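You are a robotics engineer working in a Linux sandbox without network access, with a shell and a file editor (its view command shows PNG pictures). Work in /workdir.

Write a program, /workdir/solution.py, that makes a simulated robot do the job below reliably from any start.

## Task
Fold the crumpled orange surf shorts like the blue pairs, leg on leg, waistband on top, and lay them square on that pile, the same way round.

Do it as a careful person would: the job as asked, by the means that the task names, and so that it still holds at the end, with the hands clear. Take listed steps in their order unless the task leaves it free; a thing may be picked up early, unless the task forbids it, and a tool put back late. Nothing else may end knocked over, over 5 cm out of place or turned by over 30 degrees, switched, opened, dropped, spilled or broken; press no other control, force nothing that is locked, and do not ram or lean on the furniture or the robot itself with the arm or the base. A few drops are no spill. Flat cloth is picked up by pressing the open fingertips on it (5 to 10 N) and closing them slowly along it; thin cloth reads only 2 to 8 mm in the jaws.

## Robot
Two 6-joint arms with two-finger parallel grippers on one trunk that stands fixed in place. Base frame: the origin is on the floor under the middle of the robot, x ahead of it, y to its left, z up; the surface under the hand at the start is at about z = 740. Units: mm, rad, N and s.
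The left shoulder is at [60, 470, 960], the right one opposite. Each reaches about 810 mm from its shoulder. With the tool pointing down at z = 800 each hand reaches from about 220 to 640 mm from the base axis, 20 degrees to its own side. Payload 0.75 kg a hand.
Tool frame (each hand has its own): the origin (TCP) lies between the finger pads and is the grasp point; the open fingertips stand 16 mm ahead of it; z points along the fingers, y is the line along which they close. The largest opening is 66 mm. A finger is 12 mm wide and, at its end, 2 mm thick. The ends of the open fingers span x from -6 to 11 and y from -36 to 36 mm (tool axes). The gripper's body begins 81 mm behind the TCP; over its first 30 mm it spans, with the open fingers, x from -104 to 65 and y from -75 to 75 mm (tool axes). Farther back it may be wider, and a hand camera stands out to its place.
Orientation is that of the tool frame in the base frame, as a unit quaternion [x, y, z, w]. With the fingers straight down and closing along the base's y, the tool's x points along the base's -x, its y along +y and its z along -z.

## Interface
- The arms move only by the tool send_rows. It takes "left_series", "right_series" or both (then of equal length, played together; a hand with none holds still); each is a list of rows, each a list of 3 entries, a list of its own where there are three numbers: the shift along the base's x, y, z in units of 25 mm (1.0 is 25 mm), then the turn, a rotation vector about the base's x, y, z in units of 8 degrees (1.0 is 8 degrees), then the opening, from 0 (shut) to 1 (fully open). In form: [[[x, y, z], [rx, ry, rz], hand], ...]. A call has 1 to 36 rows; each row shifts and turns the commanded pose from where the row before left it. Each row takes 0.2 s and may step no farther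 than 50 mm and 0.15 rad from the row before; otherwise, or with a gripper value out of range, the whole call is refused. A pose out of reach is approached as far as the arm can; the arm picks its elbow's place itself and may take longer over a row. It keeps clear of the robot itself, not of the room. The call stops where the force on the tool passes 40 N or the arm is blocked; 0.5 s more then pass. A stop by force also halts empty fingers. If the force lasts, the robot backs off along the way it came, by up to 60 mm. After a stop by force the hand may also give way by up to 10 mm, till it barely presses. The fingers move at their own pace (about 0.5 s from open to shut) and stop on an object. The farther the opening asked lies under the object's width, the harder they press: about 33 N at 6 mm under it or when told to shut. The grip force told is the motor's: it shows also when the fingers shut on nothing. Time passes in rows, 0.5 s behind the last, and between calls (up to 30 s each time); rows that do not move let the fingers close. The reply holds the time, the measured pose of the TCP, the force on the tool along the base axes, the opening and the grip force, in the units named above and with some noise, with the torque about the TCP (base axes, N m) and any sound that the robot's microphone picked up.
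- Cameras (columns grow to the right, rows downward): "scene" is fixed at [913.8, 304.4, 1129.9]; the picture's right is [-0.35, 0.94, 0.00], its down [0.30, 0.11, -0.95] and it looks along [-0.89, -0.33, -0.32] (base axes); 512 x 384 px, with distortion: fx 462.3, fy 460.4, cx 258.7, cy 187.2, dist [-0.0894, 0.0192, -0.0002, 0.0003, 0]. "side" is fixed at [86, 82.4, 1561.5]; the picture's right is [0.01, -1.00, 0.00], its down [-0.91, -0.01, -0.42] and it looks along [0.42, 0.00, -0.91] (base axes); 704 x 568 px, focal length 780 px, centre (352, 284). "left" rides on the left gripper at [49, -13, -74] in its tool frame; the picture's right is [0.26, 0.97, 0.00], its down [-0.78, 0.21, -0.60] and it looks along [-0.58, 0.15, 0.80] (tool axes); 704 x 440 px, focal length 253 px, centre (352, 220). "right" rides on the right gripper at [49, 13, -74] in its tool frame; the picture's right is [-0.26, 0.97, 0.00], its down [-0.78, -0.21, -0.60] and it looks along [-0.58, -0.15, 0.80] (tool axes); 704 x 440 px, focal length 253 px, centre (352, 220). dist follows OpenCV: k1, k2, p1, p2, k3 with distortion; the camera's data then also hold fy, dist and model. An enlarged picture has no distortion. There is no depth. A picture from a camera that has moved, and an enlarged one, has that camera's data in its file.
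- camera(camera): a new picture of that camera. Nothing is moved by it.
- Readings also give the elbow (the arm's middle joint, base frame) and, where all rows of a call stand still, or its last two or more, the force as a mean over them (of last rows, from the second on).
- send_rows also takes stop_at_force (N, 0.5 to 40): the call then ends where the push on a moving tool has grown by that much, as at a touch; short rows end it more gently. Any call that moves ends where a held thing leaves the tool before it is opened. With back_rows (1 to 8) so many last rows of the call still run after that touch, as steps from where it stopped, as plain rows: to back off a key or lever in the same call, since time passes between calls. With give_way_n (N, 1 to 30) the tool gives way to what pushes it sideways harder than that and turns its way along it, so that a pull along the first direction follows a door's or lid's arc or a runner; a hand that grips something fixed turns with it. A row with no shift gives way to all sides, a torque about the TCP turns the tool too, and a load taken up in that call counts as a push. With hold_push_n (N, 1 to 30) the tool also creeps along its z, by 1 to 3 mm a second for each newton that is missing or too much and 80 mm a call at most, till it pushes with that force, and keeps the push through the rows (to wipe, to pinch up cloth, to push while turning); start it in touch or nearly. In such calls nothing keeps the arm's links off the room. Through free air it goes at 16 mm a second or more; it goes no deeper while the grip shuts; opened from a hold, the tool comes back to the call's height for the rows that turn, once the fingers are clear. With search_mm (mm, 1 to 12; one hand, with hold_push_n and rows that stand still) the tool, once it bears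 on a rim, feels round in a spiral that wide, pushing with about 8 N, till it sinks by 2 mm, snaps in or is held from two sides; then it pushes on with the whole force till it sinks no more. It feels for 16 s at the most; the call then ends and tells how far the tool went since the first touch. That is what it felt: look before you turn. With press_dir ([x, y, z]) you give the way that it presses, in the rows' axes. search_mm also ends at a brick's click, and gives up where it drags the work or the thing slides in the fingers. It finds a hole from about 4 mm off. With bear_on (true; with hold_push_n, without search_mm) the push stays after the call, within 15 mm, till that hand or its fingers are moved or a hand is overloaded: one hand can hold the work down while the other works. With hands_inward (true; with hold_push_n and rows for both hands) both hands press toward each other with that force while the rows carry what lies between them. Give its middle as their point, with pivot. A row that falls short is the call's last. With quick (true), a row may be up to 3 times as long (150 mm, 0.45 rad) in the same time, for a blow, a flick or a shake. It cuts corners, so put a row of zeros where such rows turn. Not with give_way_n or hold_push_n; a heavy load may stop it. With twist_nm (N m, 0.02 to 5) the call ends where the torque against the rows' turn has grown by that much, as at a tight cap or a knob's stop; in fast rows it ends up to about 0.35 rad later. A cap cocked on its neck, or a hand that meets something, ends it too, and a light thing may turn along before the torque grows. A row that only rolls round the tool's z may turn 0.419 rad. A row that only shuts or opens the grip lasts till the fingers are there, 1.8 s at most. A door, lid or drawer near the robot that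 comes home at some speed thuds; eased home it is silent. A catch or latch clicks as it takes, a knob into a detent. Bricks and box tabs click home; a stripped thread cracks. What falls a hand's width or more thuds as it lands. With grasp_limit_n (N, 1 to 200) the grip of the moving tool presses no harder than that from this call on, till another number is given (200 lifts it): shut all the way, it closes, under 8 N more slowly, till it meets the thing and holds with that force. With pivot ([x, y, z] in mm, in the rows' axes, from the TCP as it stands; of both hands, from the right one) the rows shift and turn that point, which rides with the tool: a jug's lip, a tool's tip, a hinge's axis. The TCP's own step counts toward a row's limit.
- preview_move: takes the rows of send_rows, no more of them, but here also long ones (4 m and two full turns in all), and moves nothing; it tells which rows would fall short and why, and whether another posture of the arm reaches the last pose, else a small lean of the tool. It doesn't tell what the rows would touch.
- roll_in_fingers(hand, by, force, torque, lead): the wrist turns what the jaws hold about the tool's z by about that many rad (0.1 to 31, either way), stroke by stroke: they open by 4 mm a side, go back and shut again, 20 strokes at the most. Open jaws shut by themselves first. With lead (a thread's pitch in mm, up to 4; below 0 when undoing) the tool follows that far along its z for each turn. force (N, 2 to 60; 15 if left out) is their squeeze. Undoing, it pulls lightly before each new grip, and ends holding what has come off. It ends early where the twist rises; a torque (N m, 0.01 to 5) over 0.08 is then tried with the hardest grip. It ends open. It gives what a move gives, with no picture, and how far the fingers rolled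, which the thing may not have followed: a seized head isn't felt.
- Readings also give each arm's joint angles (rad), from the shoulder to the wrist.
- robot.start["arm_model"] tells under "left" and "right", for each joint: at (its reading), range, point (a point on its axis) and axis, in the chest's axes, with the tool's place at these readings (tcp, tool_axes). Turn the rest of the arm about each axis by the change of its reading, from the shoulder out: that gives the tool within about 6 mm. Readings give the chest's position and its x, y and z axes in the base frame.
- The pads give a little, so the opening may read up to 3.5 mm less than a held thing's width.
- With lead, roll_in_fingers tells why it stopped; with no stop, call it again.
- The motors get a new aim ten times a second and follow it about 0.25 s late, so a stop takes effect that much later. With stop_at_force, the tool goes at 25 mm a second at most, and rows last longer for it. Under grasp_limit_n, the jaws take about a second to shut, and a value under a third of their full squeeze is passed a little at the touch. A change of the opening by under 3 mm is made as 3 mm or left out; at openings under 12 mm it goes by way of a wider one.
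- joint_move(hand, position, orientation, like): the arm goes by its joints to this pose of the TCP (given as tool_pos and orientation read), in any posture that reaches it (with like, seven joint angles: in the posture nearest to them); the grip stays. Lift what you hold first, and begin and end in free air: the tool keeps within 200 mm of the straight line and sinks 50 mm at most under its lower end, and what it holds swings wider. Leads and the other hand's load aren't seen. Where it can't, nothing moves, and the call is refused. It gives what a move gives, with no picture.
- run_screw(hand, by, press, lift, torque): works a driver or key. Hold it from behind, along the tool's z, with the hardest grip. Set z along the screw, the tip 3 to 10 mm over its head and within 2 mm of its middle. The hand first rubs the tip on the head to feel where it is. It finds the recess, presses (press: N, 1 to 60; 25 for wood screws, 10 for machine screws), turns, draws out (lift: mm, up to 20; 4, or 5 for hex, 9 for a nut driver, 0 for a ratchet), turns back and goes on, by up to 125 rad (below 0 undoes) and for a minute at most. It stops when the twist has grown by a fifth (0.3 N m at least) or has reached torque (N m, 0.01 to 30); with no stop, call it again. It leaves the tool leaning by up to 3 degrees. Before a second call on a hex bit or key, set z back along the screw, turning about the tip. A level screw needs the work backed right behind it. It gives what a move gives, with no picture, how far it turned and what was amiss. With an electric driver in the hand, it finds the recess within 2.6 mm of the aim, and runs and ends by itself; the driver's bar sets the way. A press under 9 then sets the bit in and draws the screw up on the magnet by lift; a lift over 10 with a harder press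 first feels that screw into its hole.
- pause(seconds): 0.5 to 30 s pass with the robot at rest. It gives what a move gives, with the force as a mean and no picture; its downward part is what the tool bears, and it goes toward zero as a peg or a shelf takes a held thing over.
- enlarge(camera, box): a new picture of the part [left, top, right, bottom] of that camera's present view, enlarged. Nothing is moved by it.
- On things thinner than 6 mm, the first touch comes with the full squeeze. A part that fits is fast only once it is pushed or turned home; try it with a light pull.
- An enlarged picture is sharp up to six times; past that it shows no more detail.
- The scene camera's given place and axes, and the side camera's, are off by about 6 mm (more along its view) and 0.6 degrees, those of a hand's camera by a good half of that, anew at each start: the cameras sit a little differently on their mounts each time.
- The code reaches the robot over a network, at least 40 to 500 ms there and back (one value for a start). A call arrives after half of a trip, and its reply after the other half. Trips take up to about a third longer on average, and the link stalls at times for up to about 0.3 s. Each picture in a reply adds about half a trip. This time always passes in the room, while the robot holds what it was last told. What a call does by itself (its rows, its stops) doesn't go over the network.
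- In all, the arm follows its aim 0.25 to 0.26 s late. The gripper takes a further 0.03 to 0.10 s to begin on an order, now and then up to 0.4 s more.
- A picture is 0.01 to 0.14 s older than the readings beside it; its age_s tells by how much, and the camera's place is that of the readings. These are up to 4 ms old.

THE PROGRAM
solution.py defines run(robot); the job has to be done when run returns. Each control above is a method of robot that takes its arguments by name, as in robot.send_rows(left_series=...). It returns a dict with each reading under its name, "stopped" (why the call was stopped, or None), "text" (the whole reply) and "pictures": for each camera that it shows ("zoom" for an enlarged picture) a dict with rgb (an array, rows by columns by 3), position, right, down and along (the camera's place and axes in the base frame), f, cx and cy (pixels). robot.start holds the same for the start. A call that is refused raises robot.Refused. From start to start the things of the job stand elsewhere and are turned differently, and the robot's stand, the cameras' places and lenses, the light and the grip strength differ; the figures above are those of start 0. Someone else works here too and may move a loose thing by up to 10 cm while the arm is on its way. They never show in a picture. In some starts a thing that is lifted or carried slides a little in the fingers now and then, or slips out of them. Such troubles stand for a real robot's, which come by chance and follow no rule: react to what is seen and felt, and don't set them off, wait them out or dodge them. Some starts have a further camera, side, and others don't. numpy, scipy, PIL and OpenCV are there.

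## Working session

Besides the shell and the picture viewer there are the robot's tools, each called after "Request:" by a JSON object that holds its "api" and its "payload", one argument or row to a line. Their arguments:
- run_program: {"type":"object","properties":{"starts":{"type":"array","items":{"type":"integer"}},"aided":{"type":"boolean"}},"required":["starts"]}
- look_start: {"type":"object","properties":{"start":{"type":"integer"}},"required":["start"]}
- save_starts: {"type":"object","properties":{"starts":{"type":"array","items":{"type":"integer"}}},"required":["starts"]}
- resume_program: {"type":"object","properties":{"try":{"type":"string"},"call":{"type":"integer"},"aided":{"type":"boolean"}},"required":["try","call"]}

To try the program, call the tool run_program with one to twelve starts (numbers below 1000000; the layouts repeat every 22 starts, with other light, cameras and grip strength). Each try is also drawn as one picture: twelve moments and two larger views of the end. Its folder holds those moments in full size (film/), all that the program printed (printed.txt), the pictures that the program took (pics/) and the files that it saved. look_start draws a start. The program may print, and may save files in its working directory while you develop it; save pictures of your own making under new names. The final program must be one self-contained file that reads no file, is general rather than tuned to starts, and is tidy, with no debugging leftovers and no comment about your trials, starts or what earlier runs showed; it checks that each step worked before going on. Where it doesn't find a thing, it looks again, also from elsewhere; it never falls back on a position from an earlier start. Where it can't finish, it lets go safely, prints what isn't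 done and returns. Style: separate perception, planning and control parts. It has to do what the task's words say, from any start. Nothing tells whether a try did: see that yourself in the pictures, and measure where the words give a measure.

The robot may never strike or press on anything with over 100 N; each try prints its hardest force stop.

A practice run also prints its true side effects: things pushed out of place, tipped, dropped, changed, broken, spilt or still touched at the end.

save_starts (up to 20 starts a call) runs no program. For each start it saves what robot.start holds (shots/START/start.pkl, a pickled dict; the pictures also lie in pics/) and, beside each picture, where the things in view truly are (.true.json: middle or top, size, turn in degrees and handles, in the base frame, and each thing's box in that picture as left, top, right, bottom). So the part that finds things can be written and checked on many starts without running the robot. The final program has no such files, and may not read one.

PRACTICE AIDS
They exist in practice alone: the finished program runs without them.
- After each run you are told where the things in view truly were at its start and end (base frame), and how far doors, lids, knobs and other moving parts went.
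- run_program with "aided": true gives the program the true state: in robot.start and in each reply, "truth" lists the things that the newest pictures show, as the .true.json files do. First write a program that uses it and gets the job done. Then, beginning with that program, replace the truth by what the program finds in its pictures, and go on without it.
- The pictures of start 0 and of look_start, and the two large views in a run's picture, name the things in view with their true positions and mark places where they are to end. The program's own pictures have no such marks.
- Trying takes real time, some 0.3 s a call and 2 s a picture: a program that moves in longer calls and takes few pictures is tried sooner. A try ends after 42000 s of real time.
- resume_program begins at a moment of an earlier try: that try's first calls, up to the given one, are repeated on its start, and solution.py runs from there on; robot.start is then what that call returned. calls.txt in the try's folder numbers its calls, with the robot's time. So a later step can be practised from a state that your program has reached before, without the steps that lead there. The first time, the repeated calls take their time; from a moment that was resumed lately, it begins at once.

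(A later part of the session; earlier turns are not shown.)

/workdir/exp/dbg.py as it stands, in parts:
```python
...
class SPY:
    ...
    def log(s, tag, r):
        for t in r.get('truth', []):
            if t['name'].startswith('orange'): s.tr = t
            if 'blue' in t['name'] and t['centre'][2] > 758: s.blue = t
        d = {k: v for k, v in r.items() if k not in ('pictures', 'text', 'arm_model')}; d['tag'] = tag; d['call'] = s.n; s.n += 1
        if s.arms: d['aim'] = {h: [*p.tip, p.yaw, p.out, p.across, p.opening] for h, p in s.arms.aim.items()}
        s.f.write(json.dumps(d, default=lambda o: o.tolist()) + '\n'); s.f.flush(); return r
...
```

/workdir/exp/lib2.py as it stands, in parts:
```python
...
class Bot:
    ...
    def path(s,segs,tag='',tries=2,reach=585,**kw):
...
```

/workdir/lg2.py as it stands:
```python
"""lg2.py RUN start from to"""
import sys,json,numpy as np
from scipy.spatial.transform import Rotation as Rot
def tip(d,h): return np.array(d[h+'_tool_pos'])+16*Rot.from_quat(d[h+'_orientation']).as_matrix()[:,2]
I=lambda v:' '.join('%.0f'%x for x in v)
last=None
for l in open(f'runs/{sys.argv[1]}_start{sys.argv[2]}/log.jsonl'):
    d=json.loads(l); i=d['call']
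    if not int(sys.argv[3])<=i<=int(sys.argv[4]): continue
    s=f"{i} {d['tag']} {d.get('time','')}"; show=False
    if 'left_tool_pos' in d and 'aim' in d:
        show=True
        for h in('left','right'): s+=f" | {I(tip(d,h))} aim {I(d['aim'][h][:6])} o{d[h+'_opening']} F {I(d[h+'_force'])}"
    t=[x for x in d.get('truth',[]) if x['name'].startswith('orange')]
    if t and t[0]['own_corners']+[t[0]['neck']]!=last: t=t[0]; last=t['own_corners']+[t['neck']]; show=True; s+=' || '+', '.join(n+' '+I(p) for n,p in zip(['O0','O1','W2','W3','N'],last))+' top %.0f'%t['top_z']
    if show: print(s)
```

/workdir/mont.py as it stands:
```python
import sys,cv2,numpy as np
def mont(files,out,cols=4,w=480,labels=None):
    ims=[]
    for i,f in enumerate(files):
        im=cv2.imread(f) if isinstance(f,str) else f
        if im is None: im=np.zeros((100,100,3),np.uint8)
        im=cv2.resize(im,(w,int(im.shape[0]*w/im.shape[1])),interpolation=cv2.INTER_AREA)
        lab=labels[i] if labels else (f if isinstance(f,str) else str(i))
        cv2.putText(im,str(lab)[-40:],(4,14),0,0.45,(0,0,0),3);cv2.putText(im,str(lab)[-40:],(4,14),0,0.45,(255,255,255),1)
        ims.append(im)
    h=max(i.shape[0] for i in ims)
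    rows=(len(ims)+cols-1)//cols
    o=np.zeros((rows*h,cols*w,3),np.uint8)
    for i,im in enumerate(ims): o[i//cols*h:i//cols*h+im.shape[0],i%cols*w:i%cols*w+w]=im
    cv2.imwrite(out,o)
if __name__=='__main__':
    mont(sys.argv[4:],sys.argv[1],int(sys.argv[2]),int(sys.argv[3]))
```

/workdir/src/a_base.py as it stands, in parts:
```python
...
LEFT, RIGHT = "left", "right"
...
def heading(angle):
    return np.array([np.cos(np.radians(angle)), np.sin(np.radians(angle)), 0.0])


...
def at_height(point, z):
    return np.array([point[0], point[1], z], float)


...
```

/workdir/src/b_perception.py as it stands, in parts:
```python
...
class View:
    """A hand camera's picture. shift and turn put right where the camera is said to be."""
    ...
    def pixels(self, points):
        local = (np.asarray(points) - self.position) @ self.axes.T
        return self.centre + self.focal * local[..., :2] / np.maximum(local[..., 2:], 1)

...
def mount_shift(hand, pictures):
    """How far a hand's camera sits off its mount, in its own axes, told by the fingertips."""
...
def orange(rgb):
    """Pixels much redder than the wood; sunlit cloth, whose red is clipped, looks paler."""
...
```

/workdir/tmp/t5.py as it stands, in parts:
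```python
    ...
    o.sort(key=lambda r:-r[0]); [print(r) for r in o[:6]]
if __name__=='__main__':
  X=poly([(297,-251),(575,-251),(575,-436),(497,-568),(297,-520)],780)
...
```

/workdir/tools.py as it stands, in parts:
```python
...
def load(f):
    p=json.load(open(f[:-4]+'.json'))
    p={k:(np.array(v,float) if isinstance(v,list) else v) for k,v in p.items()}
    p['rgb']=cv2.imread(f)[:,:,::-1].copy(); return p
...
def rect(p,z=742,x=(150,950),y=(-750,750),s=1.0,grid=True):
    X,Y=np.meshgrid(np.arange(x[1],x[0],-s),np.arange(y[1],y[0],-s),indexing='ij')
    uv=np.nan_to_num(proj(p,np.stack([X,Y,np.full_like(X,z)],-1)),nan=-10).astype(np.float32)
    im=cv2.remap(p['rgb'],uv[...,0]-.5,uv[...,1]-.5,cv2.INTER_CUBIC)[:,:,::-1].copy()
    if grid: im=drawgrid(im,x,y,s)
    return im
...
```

View /workdir/tmp/a2.png

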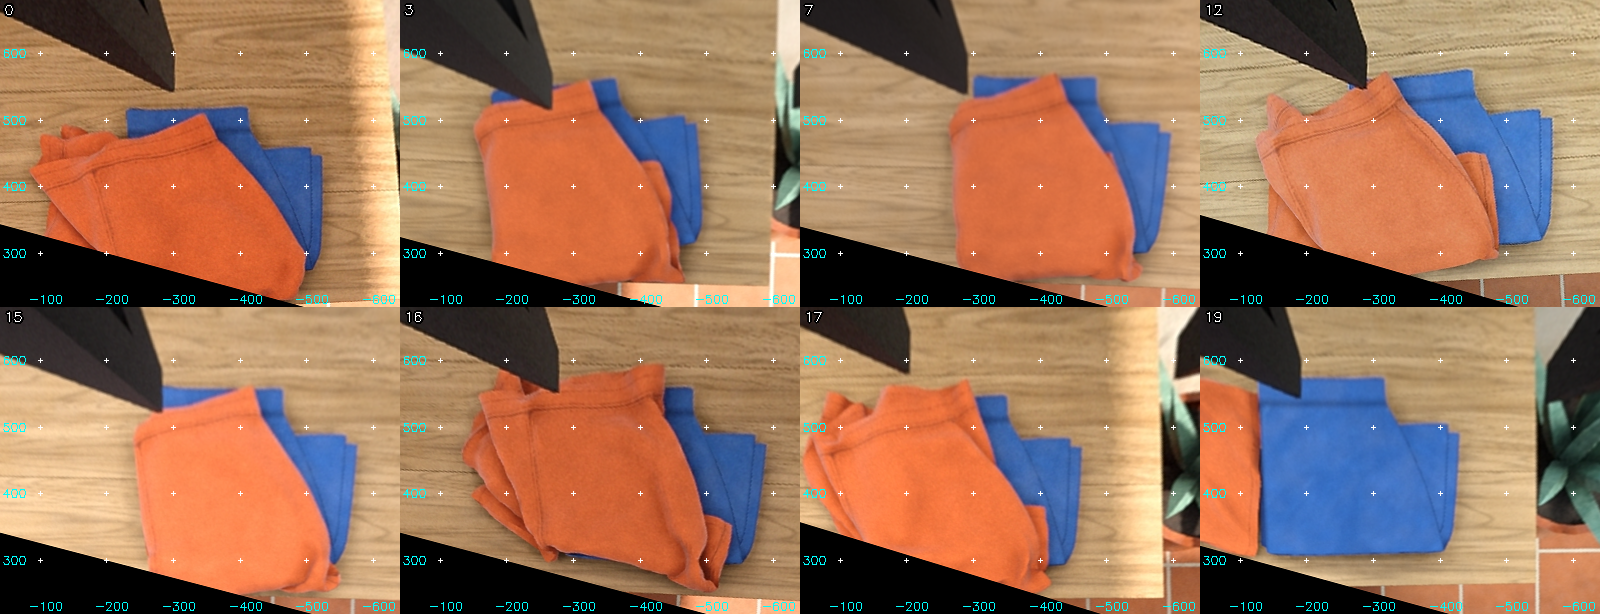

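```bash
cd /workdir && sed -n '/^def heap_frame/,$p' runs/011_start7/solution.py | cut -c1-260 | tail -n 60; python lg2.py 011 7 0 60 | tail -n 12 | cut -c1-300
```

```text
def aimed(h,p,t,yaw):
    d=np.array(t,float)-p; b=ang(np.array(p)-SH[h]); v=np.degrees(np.arctan2(np.hypot(*d[:2]),-d[2]))*hd(ang(d)); return pose(p,yaw,v@hd(b),v@hd(b+90),1)
LOOKL=aimed(L,[320,400,1200],[365,150,740],-8)
def proj(p,X):
    d=X-np.array(p['position']); z=d@np.array(p['along']); return np.stack([p['cx']+p['f']*(d@np.array(p['right']))/z,p['cy']+p['f']*(d@np.array(p['down']))/z],-1)
GX,GY=np.meshgrid(np.arange(200,900,2.),np.arange(-400,600,2.),indexing='ij')
def cloth(pic,edge):
    uv=proj(pic,np.stack([GX,GY,GX*0+748],-1)).astype(np.float32)
    im=cv2.GaussianBlur(cv2.remap(np.asarray(pic['rgb']),uv[...,0]-.5,uv[...,1]-.5,cv2.INTER_LINEAR),(3,3),0).astype(float)
    m=(im[...,1]<.56*im[...,0])&(im[...,0]>50)&(GX>edge+8)
    m=cv2.morphologyEx(m.astype(np.uint8),cv2.MORPH_OPEN,np.ones((3,3),np.uint8))
    n,lab,st,_=cv2.connectedComponentsWithStats(m); m=lab==1+np.argmax(st[1:,4]); return GX[m],GY[m]
def grab(b,G,cam=False,n=4,tag='shut',go=True):
    def at(dz,s=0,back=0):
        o={}
        for h,g in G.items():
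            q=g['q'].copy(); op=g.get('op',1)*(1-s); q[6]=op
            q[2]+=dz; q[:2]+=np.array(g.get('shift',[0,0]))[:2]*s; q[:3]-=rot(h,q)[:,0]*back+(rot(h,q)[:,2]+[0,0,1])*max(dz-35,0); o[h]=q
        return o
    if go: b.path([(1,{h:np.r_[q[:2],900,q[3:6],1] for h,q in at(90,0,25).items()})]+[(1,at(90,0,25))]*cam,'go',quick=True,reach=596)
    if cam: b.cam(*G); b.path([(2,at(38))],'hover',reach=596); b.cam(*G)
    b.path([(2,at(38))]*(not cam)+[(2,at(12)),(2,at(0))]+[(1,at(2*(i%2==0),(i+1)/n)) for i in range(n)]+[(1,at(2*(n%2==0),1)),(1,at(6,1))],tag,reach=599)
    print(tag,b.last['time'],[b.last[h+'_opening'] for h in G],end='; ')
def up(b,dz=110): return (4,{h:b.rel(h,[0,0,dz]) for h in SH})
def pairing(b):
    c=np.array(b.tr['own_corners']); print('dO %.0f dW %.0f'%(np.linalg.norm(c[0]-c[1]),np.linalg.norm((c[2]-c[3])[:2])),end='; ')
def r1(b,f,a,edge,ym):
    G={L:dict(q=level(L,P(f(440,254),742),a-12,590)),Rr:dict(q=level(Rr,P(f(308,88),732),a+15,590))}
    grab(b,G,cam=True); t=lambda x,z:two([edge+x,ym,z],90,398,-10,85)
    b.path([up(b),(1,t(320,1160)),(3,t(410,1090)),(3,t(375,990)),(7,t(135,815)),(4,t(62,756))],'lay'); print([b.last[h+'_opening'] for h in SH],end='; ')
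    b.release([L,Rr],op=.6); b.path([(1,{L:LOOKL,Rr:pose([330,-330,980],60,g=1)})],'look',quick=True); b.cam(L); return b.cam('side')
def cross(b,pic,edge,tech):
    x,y=cloth(pic,edge); x0=np.percentile(x,2); top=y[(x>x0+50)&(x<x0+140)].max()-3; k=top-258; s=x[np.abs(y-k)<4]; C=np.array([s.min(),k,0]); H=np.array([s.max(),k,0]); print('fold',C[:2],H[:2],end='; ')
    def hip(tech):
        q=level(Rr,P(H-[22,0,0],730),92,590); d=hd(q[3]-90); q[:2]=(H-d*22)[:2]; return dict(q=q,shift=d*[0,-24,18][tech])
    grab(b,{L:dict(q=level(L,P(C+[12,0,0],730),90),op=.7),Rr:hip(tech)},cam=True)
    if b.last['right_opening']<5:
        g=hip((tech+1)%3); b.path([(2,{Rr:b.rel(Rr,[0,0,4],.7)}),(2,{Rr:b.rel(Rr,[0,0,40],1)})],'open',reach=596); g['q'][2]-=6; grab(b,{Rr:g},go=False,tag='again')
    return H[0]-C[0]
def place(b,width,mode):
    d=width-42; yr=b.q[Rr][3]-90; m=(b.q[L][:3]+b.q[Rr][:3])/2; c=np.array(b.blue['centre'])+[-139+10,158-16,0]
    r=np.linalg.norm((c-SH[L])[:2]); c[:2]=SH[L][:2]+(c-SH[L])[:2]*min(1,766/r)
    prof=[(340,1075),(290,1025),(150,900),(35,815),(0,798)]
    th=next(t for t in range(0,40) if all(wrist(L,within(L,pose(P(c+hd(t)*s,z),0),594))<=596 for s,z in prof)); print('th',th,'c',c[:2],end='; ')
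    psi=[[0]*5,[th]*5,[th,th*.9,th*.5,th*.15,0],[-8,-8,-8,-4,0]][mode]
    at=lambda i,p:two(P(c+hd(th)*prof[i][0]-hd(p+90)*d/2,prof[i][1]),p+90,d,0,yr,mr=10)
    b.path([(5,two(P(m,890),180,d,0,yr)),(4,two(P(m+[10,-10,0],1065),172,d,0,yr)),(8,at(0,psi[0])),(3,{})],'carry',reach=596); b.cam('scene','side'); print([b.last[h+'_opening'] for h in SH],end='; ')
    b.path([(3,at(1,psi[1])),(5,at(2,psi[2])),(5,at(3,psi[3])),(2,at(4,psi[4]))]+[(4,at(4,0))]*(psi[4]!=0),'lay',reach=598)
    b.path([(2,{Rr:b.rel(Rr,[0,-8,-12]),L:b.rel(L,[0,0,0],.35)}),(2,{L:b.rel(L,[-15,50,25],.35),Rr:b.rel(Rr,[0,-12,-6],.5)}),(2,{L:b.rel(L,[-20,130,80],.35),Rr:b.rel(Rr,[0,-25,60],.5)})],'rel',reach=598)
    b.path([(1,{L:pose([330,200,1000],0,20,g=1),Rr:aimed(Rr,[300,b.blue['centre'][1],1200],np.array(b.blue['centre'])-[95,0,0],0)}),(1,{})],'look',quick=True); b.cam('side','scene',Rr)
    print('END',b.last['time'])
def run(robot):
    b=Bot(robot); f,a=heap_frame(b.tr); k=variant(robot); print('variant',k,end='; ')
    if b.blue is None: b.cam('scene')
    b.blue=b.blue or {'centre':[436,-410,764]}; edge=b.blue['centre'][0]-181
    pic=r1(b,f,a,edge,max(20,b.blue['centre'][1]+158+228)); pairing(b)
    place(b,cross(b,pic,edge,k%3),k%4)

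KEYS=[[352.9, 224.6, 1040.4, 344.4, -73.5, 999.5], [322.9, 266.6, 1098.8, 350.4, -25.9, 1008.2], [468.7, 341.2, 1006.7, 282.2, -60.9, 1043.6], [390.3, 257.6, 1030.8, 279.8, -68.0, 1043.3], [394.7, 248.0, 1002.7, 332.6, -118.4, 1025.8], [342.0, 239.9, 1019.3, 3
def variant(robot): return int(np.argmin(np.linalg.norm(np.array(KEYS)-(robot.start['left_tool_pos']+robot.start['right_tool_pos']),axis=1)))Traceback (most recent call last):
  File "/workdir/lg2.py", line 8, in <module>
    d=json.loads(l); i=d['call']
                       ~^^^^^^^^
KeyError: 'call'
```

```bash
cd /workdir && python - <<'E'
import pickle,json,numpy as np
s=pickle.load(open('shots/0/start.pkl','rb'))
np.set_printoptions(suppress=True,precision=3)
for h in ('left',):
    m=s['arm_model'][h]
    print(json.dumps(m,default=lambda o:np.array(o).round(3).tolist()))
E
python - <<'E'
import sys; sys.path.insert(0,'/workdir')
from tools import *
import os; os.chdir('/workdir')
F=[sorted(glob.glob(f'runs/011_start{s}/film/*.png')) for s in (7,15)]
mont(F[0][-6:]+F[1][-6:],'tmp/a2.png',6,330)
E
```

```text
{"at": [0.69796, 0.09093, 0.0, 1.52402, -0.00035, 1.54741, 0.69429], "range": [[-3.05433, 3.05433], [-1.81514, 1.22173], [0.0, 0.0], [0.03491, 3.10669], [-3.05433, 3.05433], [-1.8326, 2.19911], [-3.05433, 3.05433]], "point": [[60.0, 470.0, -48.0], [60.0, 470.0, 0.0], [60.0, 470.0, 0.0], [126.3, 414.4, 293.4], [279.4, 286.0, 284.5], [355.9, 221.8, 280.1], [354.3, 223.2, 175.4]], "axis": [[0.0, 0.0, -1.0], [0.6426, 0.7662, 0.0], [0.0, 0.0, 0.0], [0.6426, 0.7662, 0.0], [-0.7654, 0.642, 0.0442], [0.6426, 0.7662, 0.0004], [0.0157, -0.0137, 0.9998]], "slides": [false, false, false, false, false, false, false], "tcp": [352.9, 224.5, 80.4], "tool_axes": [[-0.9999, 0.0028, 0.015], [0.003, 0.9999, 0.0136], [-0.0149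, 0.0137, -0.9998]]}
```

View /workdir/runs/011_start7/film.png

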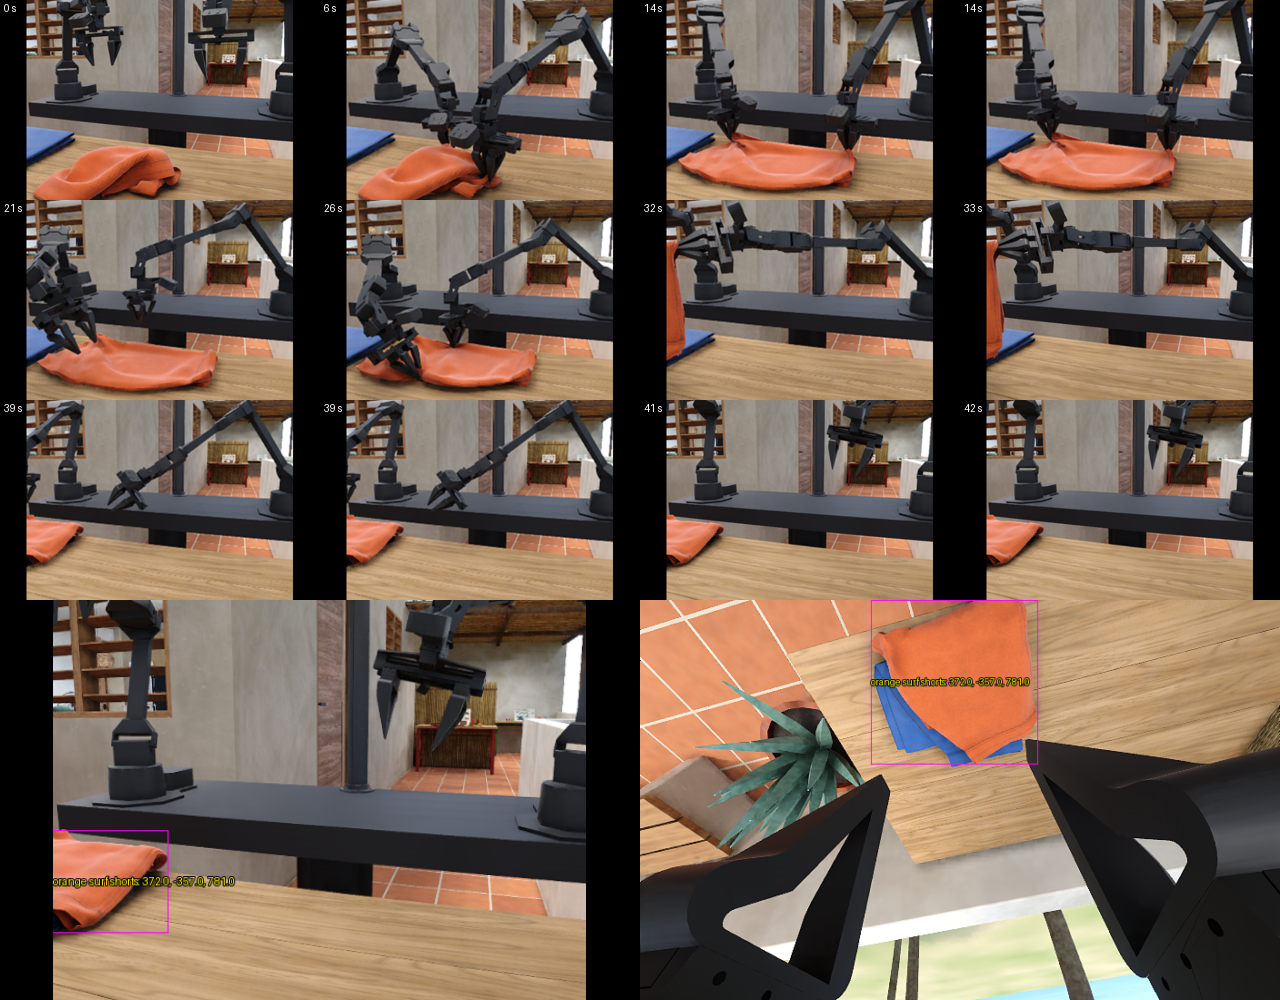

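```bash
cd /workdir && python - <<'E'
from tools import *
ims=[]
for s,i in ((5,'050'),(18,'067')):
    ims.append(rect(load(f'runs/017_start{s}/pics/{i}_side.png'),748,(250,600),(-260,290),0.62))
p=load(sorted(glob.glob('runs/011_start19/pics/*right.png'))[-1]); ims.append(rect(p,770,(270,620),(-560,-10),0.62))
ims.append(cv2.resize(cv2.imread('runs/017_start5/pics/053_left.png'),ims[0].shape[1::-1]))
mont(ims,'tmp/a2.png',2,ims[0].shape[1],['5','18','blue','close'])
E
```

```text
(no output)
```

View /workdir/tmp/a2.png

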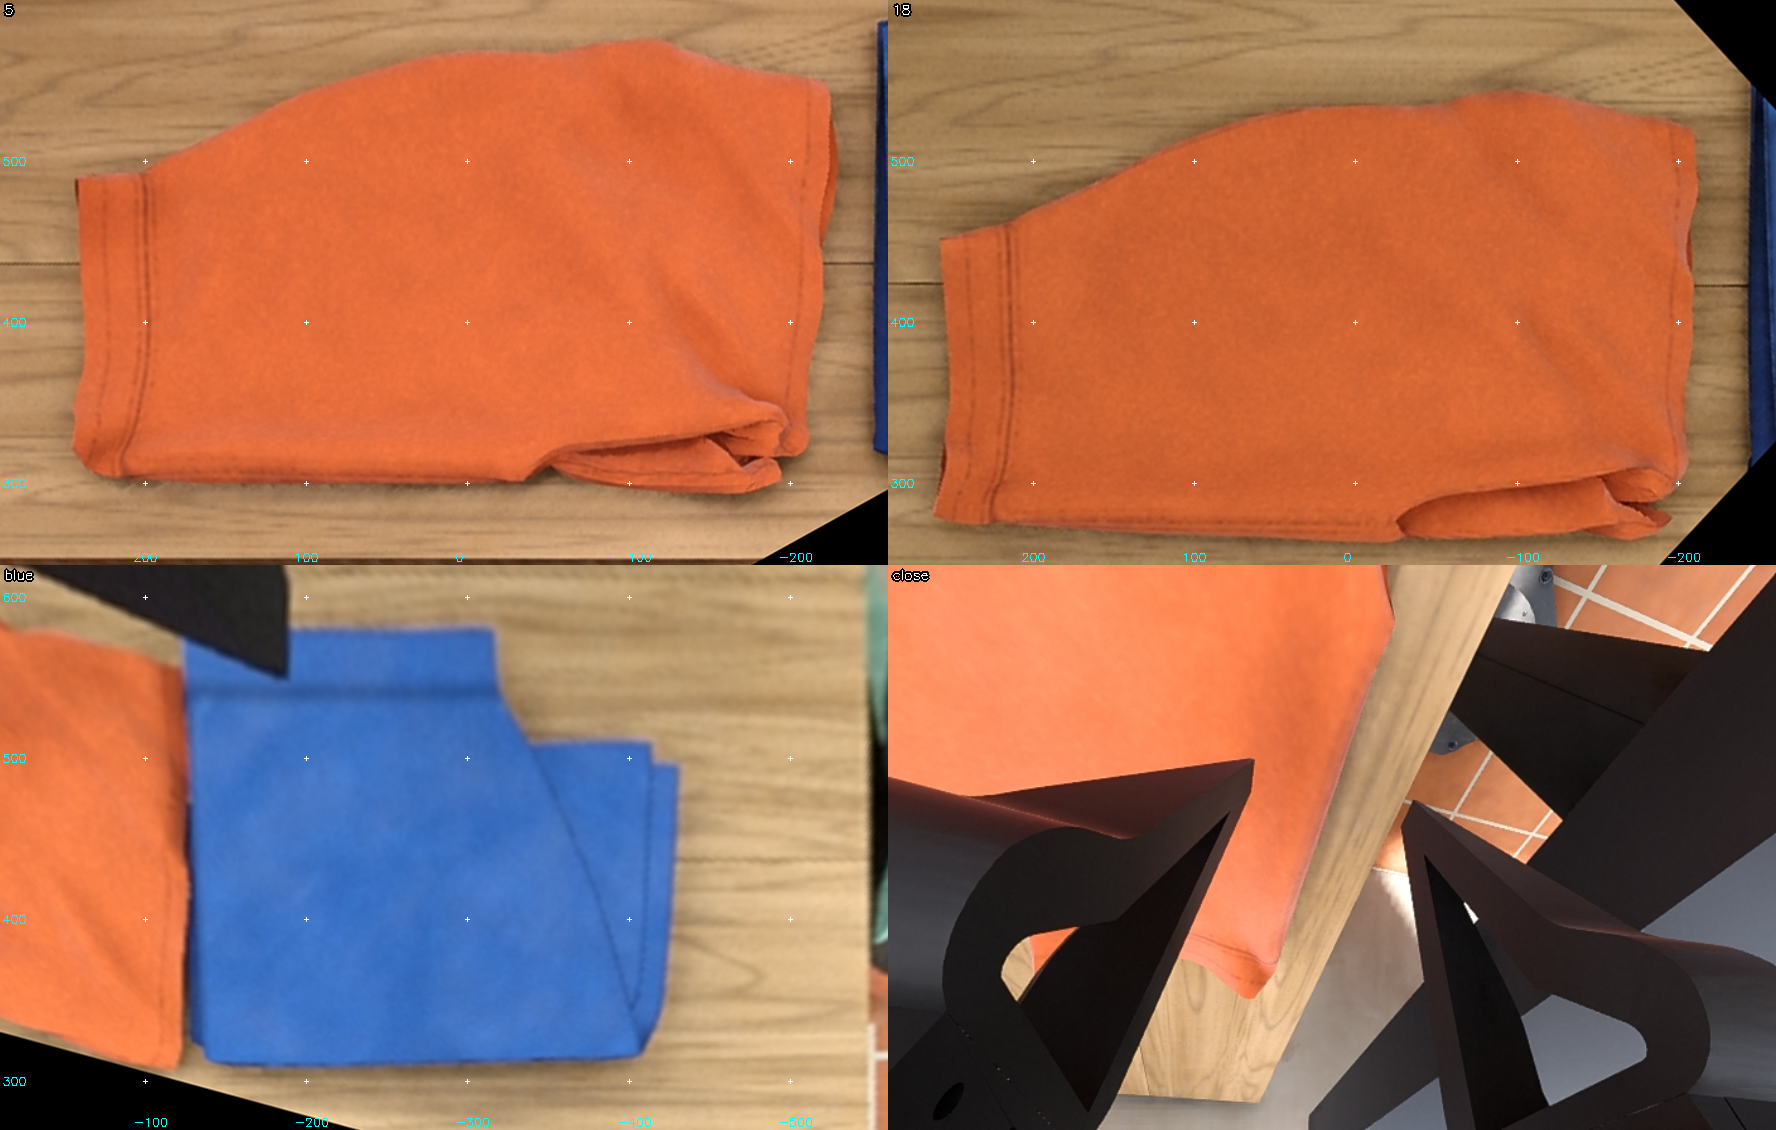

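```bash
cd /workdir && python - <<'E'
from tools import *
ims=[];labs=[]
for s in (0,3,5,6,7,8,10,11,12,15,16,18):
    F=[f for f in sorted(glob.glob(f'runs/017_start{s}/pics/*left.png')) if load(f)['position'][2]<860 and load(f)['along'][2]>-.6]
    ims.append(cv2.imread(F[0])[20:300,150:560]); labs.append(f'{s} {F[0][-12:-9]}')
    print(s,open(f'runs/017_start{s}/printed.txt').read().split('touch')[1].split('top err')[0][:150].strip())
mont(ims,'tmp/a2.png',4,480,labs)
E
```

```text
0 737 trail 5 1 -3 | d 20 (1 3 -1) 1.9 | d 30 (1 4 -2) 1.9 | d 40 (1 4 -2) 2.6 shut 47.0 [2.6, 5.9]; held 54.4 [2.2, 3.7]; dO 61 dW 66;
3 734 trail 5 -2 8 | d 20 (-3 3 -8) 5.6 shut 29.8 [1.7, 4.2]; held 37.1 [1.7, 4.5]; dO 55 dW 1;
5 740 trail 5 -2 1 | d 20 (2 2 -1) 4.1 shut 36.0 [4.1, 4.6]; held 43.3 [4.1, 3.8]; dO 14 dW 17;
6 740 trail 6 -3 -0 | d 20 (1 0 -1) 1.8 | d 30 (2 1 -1) 3.5 shut 48.7 [3.5, 4.5]; held 56.2 [3.1, 3.5]; dO 20 dW 39;
7 751 trail 1 -2 -0 | d 20 (1 2 -0) 2.5 | d 30 (3 2 -2) 2.8 | d 40 (1 4 -5) 3.3 shut 49.2 [3.3, 6.7]; held 56.7 [2.8, 6.2]; dO 54 dW 59;
8 751 trail 4 0 5 | d 20 (-2 5 -5) 6.5 shut 40.4 [6.5, 5.8]; !42 t=47.5 stopped in row 29 (right the held thing left the tool; the commanded pose is no
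10 745 trail 3 -1 1 | d 20 (-0 2 -0) 3.0 | d 30 (-0 4 -4) 4.2 shut 46.3 [3.6, 6.8]; held 53.8 [3.6, 5.2]; dO 16 dW 17;
11 738 trail 5 -4 8 | d 20 (-2 3 -9) 4.6 shut 32.0 [4.6, 1.9]; held 39.3 [4.6, 2.3]; dO 451 dW 88;
12 741 trail 6 -3 6 | d 20 (3 2 1) 3.0 | d 30 (3 3 -2) 3.0 | d 40 (4 5 -2) 2.8 shut 48.6 [2.8, 6.4]; held 56.0 [2.8, 5.3]; dO 40 dW 71;
15 748 trail 4 -1 -1 | d 20 (-1 2 -2) 6.4 shut 30.7 [6.4, 6.2]; held 37.9 [6.6, 4.8]; dO 176 dW 120;
16 738 trail 6 -1 -3 | d 20 (2 2 -2) 2.7 | d 30 (3 3 -2) 3.6 shut 37.6 [3.8, 6.6]; held 44.8 [2.7, 5.7]; dO 195 dW 83;
18 734 trail 4 -2 2 | d 20 (0 1 -0) 0.0 | d 30 (0 2 -3) 1.6 | d 40 (-1 2 -3) 3.1 shut 56.8 [3.1, 4.3]; held 64.1 [3.5, 3.9]; dO 13 dW 33;
```

View /workdir/tmp/a2.png

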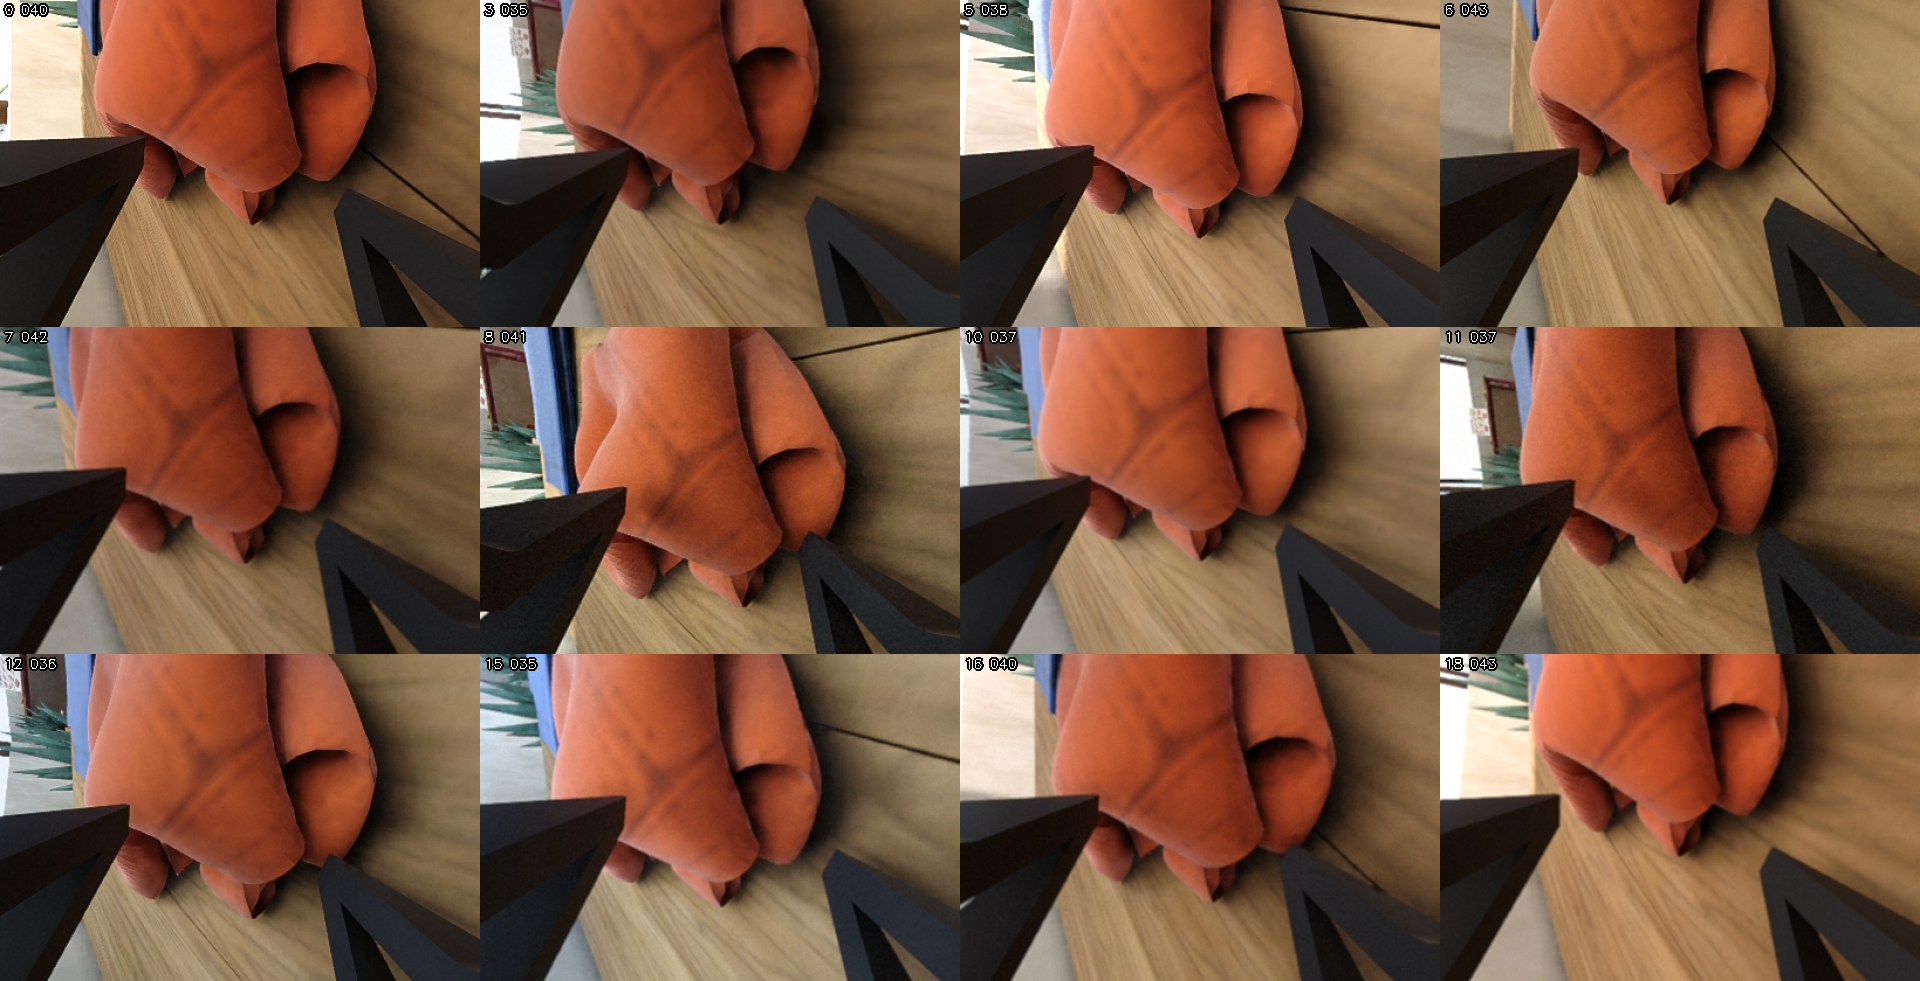

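```bash
cd /workdir && cat > tmp/nose1.py <<'E'
import sys; sys.path.insert(0,'/workdir')
from tools import *
exec(open('src/a_base.py').read()+open('src/b_perception.py').read())
import re
def heap_frame(t):
    a = np.array(np.array(t['own_corners'])[:, :2].tolist() + [t['neck'][:2]]) @ [1, 1j]; b = np.array([[492, 92], [467, 214], [479, 158], [531, 136], [446, 265]]) @ [1, 1j]
    r = ((a - a.mean()) * np.conj(b - b.mean())).sum(); r /= abs(r); return np.degrees(np.angle(r))
def cases():
  for s in (0,3,5,6,7,8,10,11,12,15,16,18):
    R=f'runs/017_start{s}'; A=sorted(glob.glob(R+'/pics/*left.png'))
    F=[f for f in A if load(f)['position'][2]<860 and load(f)['along'][2]>-.6]
    txt=open(R+'/printed.txt').read(); z0=float(re.search(r'touch (\d+)',txt).group(1))
    L=[json.loads(l) for l in open(R+'/log.jsonl')]; cams=[d for d in L if d['tag']=='cam left']; k=A.index(F[0])-1
    n=cams[k]['call']; T=[t for d in L[:n+1] for t in d.get('truth',[]) if t['name'].startswith('orange')][-1]
    v=View(load(F[0]),mount_shift(LEFT,[load(A[0]),load(A[1])])); v.position[2]-=z0-740
    yield s,v,np.array(T['neck']),heap_frame(T),L,n,z0
def plan_view(v,c,turn,half=60,sc=.3):
    g=np.arange(half,-half,-sc); X,Y=np.meshgrid(g,g,indexing='ij'); P=c+X[...,None]*heading(turn)+Y[...,None]*heading(turn+90)
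    return cv2.remap(v.rgb,v.pixels(P).astype(np.float32),None,cv2.INTER_CUBIC)
if __name__=='__main__':
    ims=[];labs=[]
    for s,v,N,a,*_ in cases():
        im=plan_view(v,at_height(N,773),a)[:,:,::-1].copy()
        for i in range(0,400,33):
            for j in range(0,400,33): cv2.circle(im,(int(200+(j//33-6)*33.33),int(200+(i//33-6)*33.33)),1,(255,255,255),-1)
        cv2.circle(im,(200,200),4,(255,255,0),1); ims.append(im); labs.append(f'{s} z{N[2]:.0f}')
    mont(ims,'tmp/a2.png',4,400,labs)
E
python tmp/nose1.py
```

```text
(no output)
```

View /workdir/tmp/a2.png

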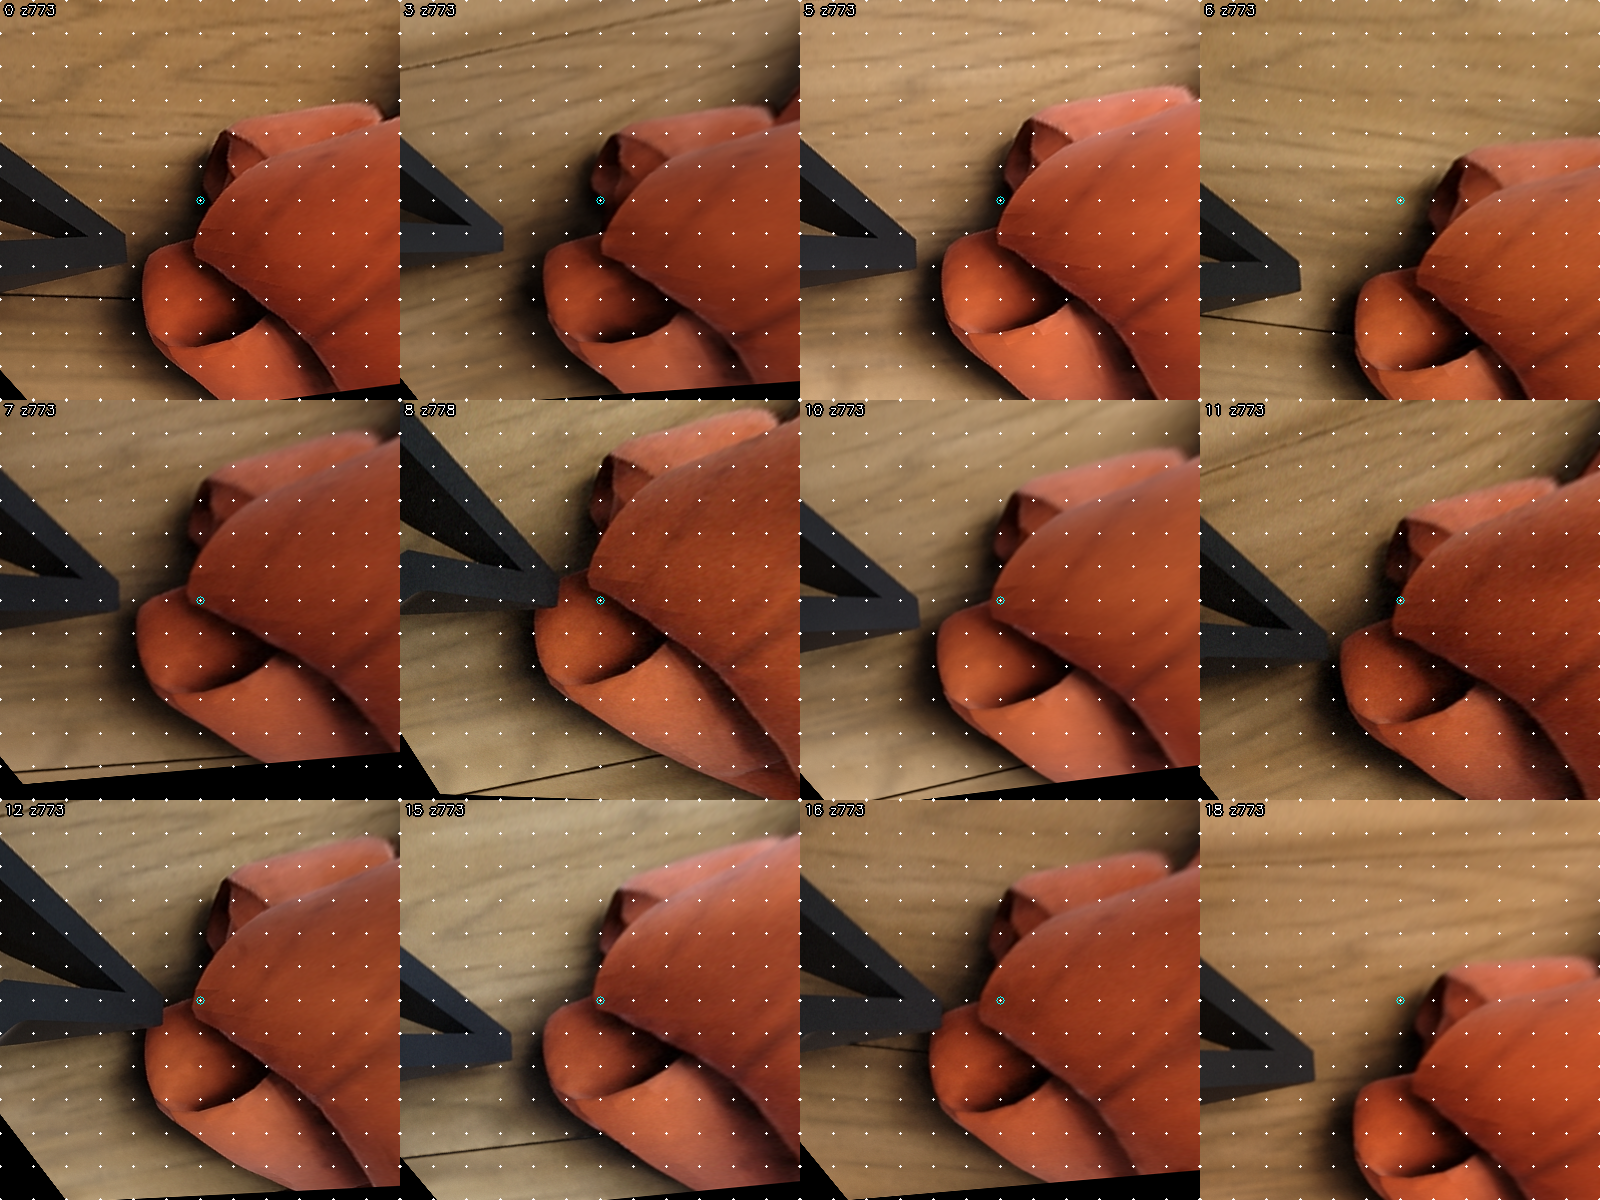

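```bash
cd /workdir && cat > tmp/nose2.py <<'E'
exec(open('tmp/nose1.py').read().split("if __name__")[0])
NOSE=np.array([(-22,-30),(-11,-15),(0,0),(8,-2),(18,-9),(27,-23)],float)
def find_nose(view, guess, turn, reach=35, z=773):
    half=reach+40; g=np.arange(-half,half+.1,.5); frame=np.array([heading(turn),heading(turn+90)])
    P=at_height(guess,z)+np.stack(np.meshgrid(g,g,indexing='ij'),-1)@frame
    im=cv2.remap(view.rgb,view.pixels(P).astype(np.float32),None,cv2.INTER_LINEAR,borderMode=cv2.BORDER_REPLICATE)
    light=cv2.GaussianBlur(np.log(im+20.0).astype(np.float32),(0,0),1.2); slope=np.stack(np.gradient(light,axis=(0,1)),-1)
    n=4*reach+1; score=np.zeros((n,n)); inner=np.zeros((n,n)); mask=orange(im)
    for a,b in zip(NOSE,NOSE[1:]):
        L=np.linalg.norm(b-a); normal=np.array([a[1]-b[1],b[0]-a[0]])/L
        edge=np.minimum(np.linalg.norm(slope@normal,axis=2),.08)
        for p in np.linspace(a,b,int(L),endpoint=False):
            i,j=np.round(2*p+80).astype(int); score+=edge[i:i+n,j:j+n]
    for p in ((0,-5),(0,-15),(12,-15),(-8,-17),(-28,5),(-15,5)):
        i,j=np.round(2*np.array(p)+80).astype(int); inner+=mask[i:i+n,j:j+n]
    score*=(inner/6)**2
    i,j=np.unravel_index(score.argmax(),score.shape); s2=score.copy(); s2[max(0,i-12):i+13,max(0,j-12):j+13]=0
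    return P[i+80,j+80],score.max(),s2.max()
if __name__=='__main__':
    ims=[];labs=[]
    for s,v,N,a,L,n,z0 in cases():
        tip,sc,s2=find_nose(v,N+[-10,0,0],a)
        im=plan_view(v,tip,a)[:,:,::-1].copy(); cv2.polylines(im,[(200-NOSE[:,::-1]/.3).astype(np.int32)],False,(255,255,0),1); ims.append(im); labs.append(f'{s} {sc:.1f} {s2:.1f}')
        out=[]
        for d in L[n:n+14]:
            if d['tag']=='move' and 'left_orientation' in d:
                R=Rotation.from_quat(d['left_orientation']).as_matrix()
                if abs(R[2,1])<.7: continue
                if d['left_opening']>60: f=np.array(d['left_tool_pos'])+16*R[:,2]+33*R[:,1]*(-np.sign(R[2,1])); q=f-tip; out.append('x %.0f in %.0f h %.0f'%(q@heading(a),q@heading(a-90),f[2]-z0))
                else: out.append('-> %.1f |'%d['left_opening'])
        print(s,' '.join(out),re.search(r'dO \d+ dW \d+',open(f'runs/017_start{s}/printed.txt').read()).group(0))
    mont(ims,'tmp/a2.png',6,300,labs)
E
python tmp/nose2.py
```

```text
0 x 17 in 17 h 17 -> 1.9 | x 17 in 16 h 17 x 18 in 25 h 16 -> 1.9 | x 17 in 27 h 16 x 18 in 35 h 16 -> 2.6 | dO 61 dW 66
3 x 19 in 16 h 10 -> 5.6 | -> 1.7 | dO 55 dW 1
5 x 10 in 15 h 22 -> 4.1 | -> 4.1 | dO 14 dW 17
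6 x 20 in 6 h 22 -> 1.8 | x 19 in 6 h 20 x 21 in 15 h 22 -> 3.5 | -> 3.5 | dO 20 dW 39
7 x 9 in 18 h 23 -> 2.5 | x 5 in 18 h 16 x 10 in 28 h 21 -> 2.8 | x 7 in 27 h 15 x 9 in 36 h 18 -> 3.3 | dO 54 dW 59
8 x -0 in 29 h 23 -> 6.5 | -> 6.5 | dO 178 dW 116
10 x 11 in 17 h 23 -> 3.0 | x 9 in 17 h 18 x 10 in 25 h 19 -> 4.2 | -> 3.6 | dO 16 dW 17
11 x 7 in 25 h 19 -> 4.6 | -> 4.6 | dO 451 dW 88
12 x 15 in 30 h 29 -> 3.0 | x 11 in 30 h 22 x 15 in 39 h 26 -> 3.0 | x 12 in 38 h 22 x 16 in 47 h 26 -> 2.8 | dO 40 dW 71
15 x -3 in 16 h 16 -> 6.4 | -> 6.4 | dO 176 dW 120
16 x 17 in 31 h 16 -> 2.7 | x 14 in 31 h 14 x 18 in 41 h 16 -> 3.6 | -> 3.8 | dO 195 dW 83
18 x 21 in 7 h 27 -> 0.0 | x 21 in 7 h 25 x 21 in 16 h 25 -> 1.6 | x 20 in 17 h 24 x 21 in 26 h 25 -> 3.1 | dO 13 dW 33
```

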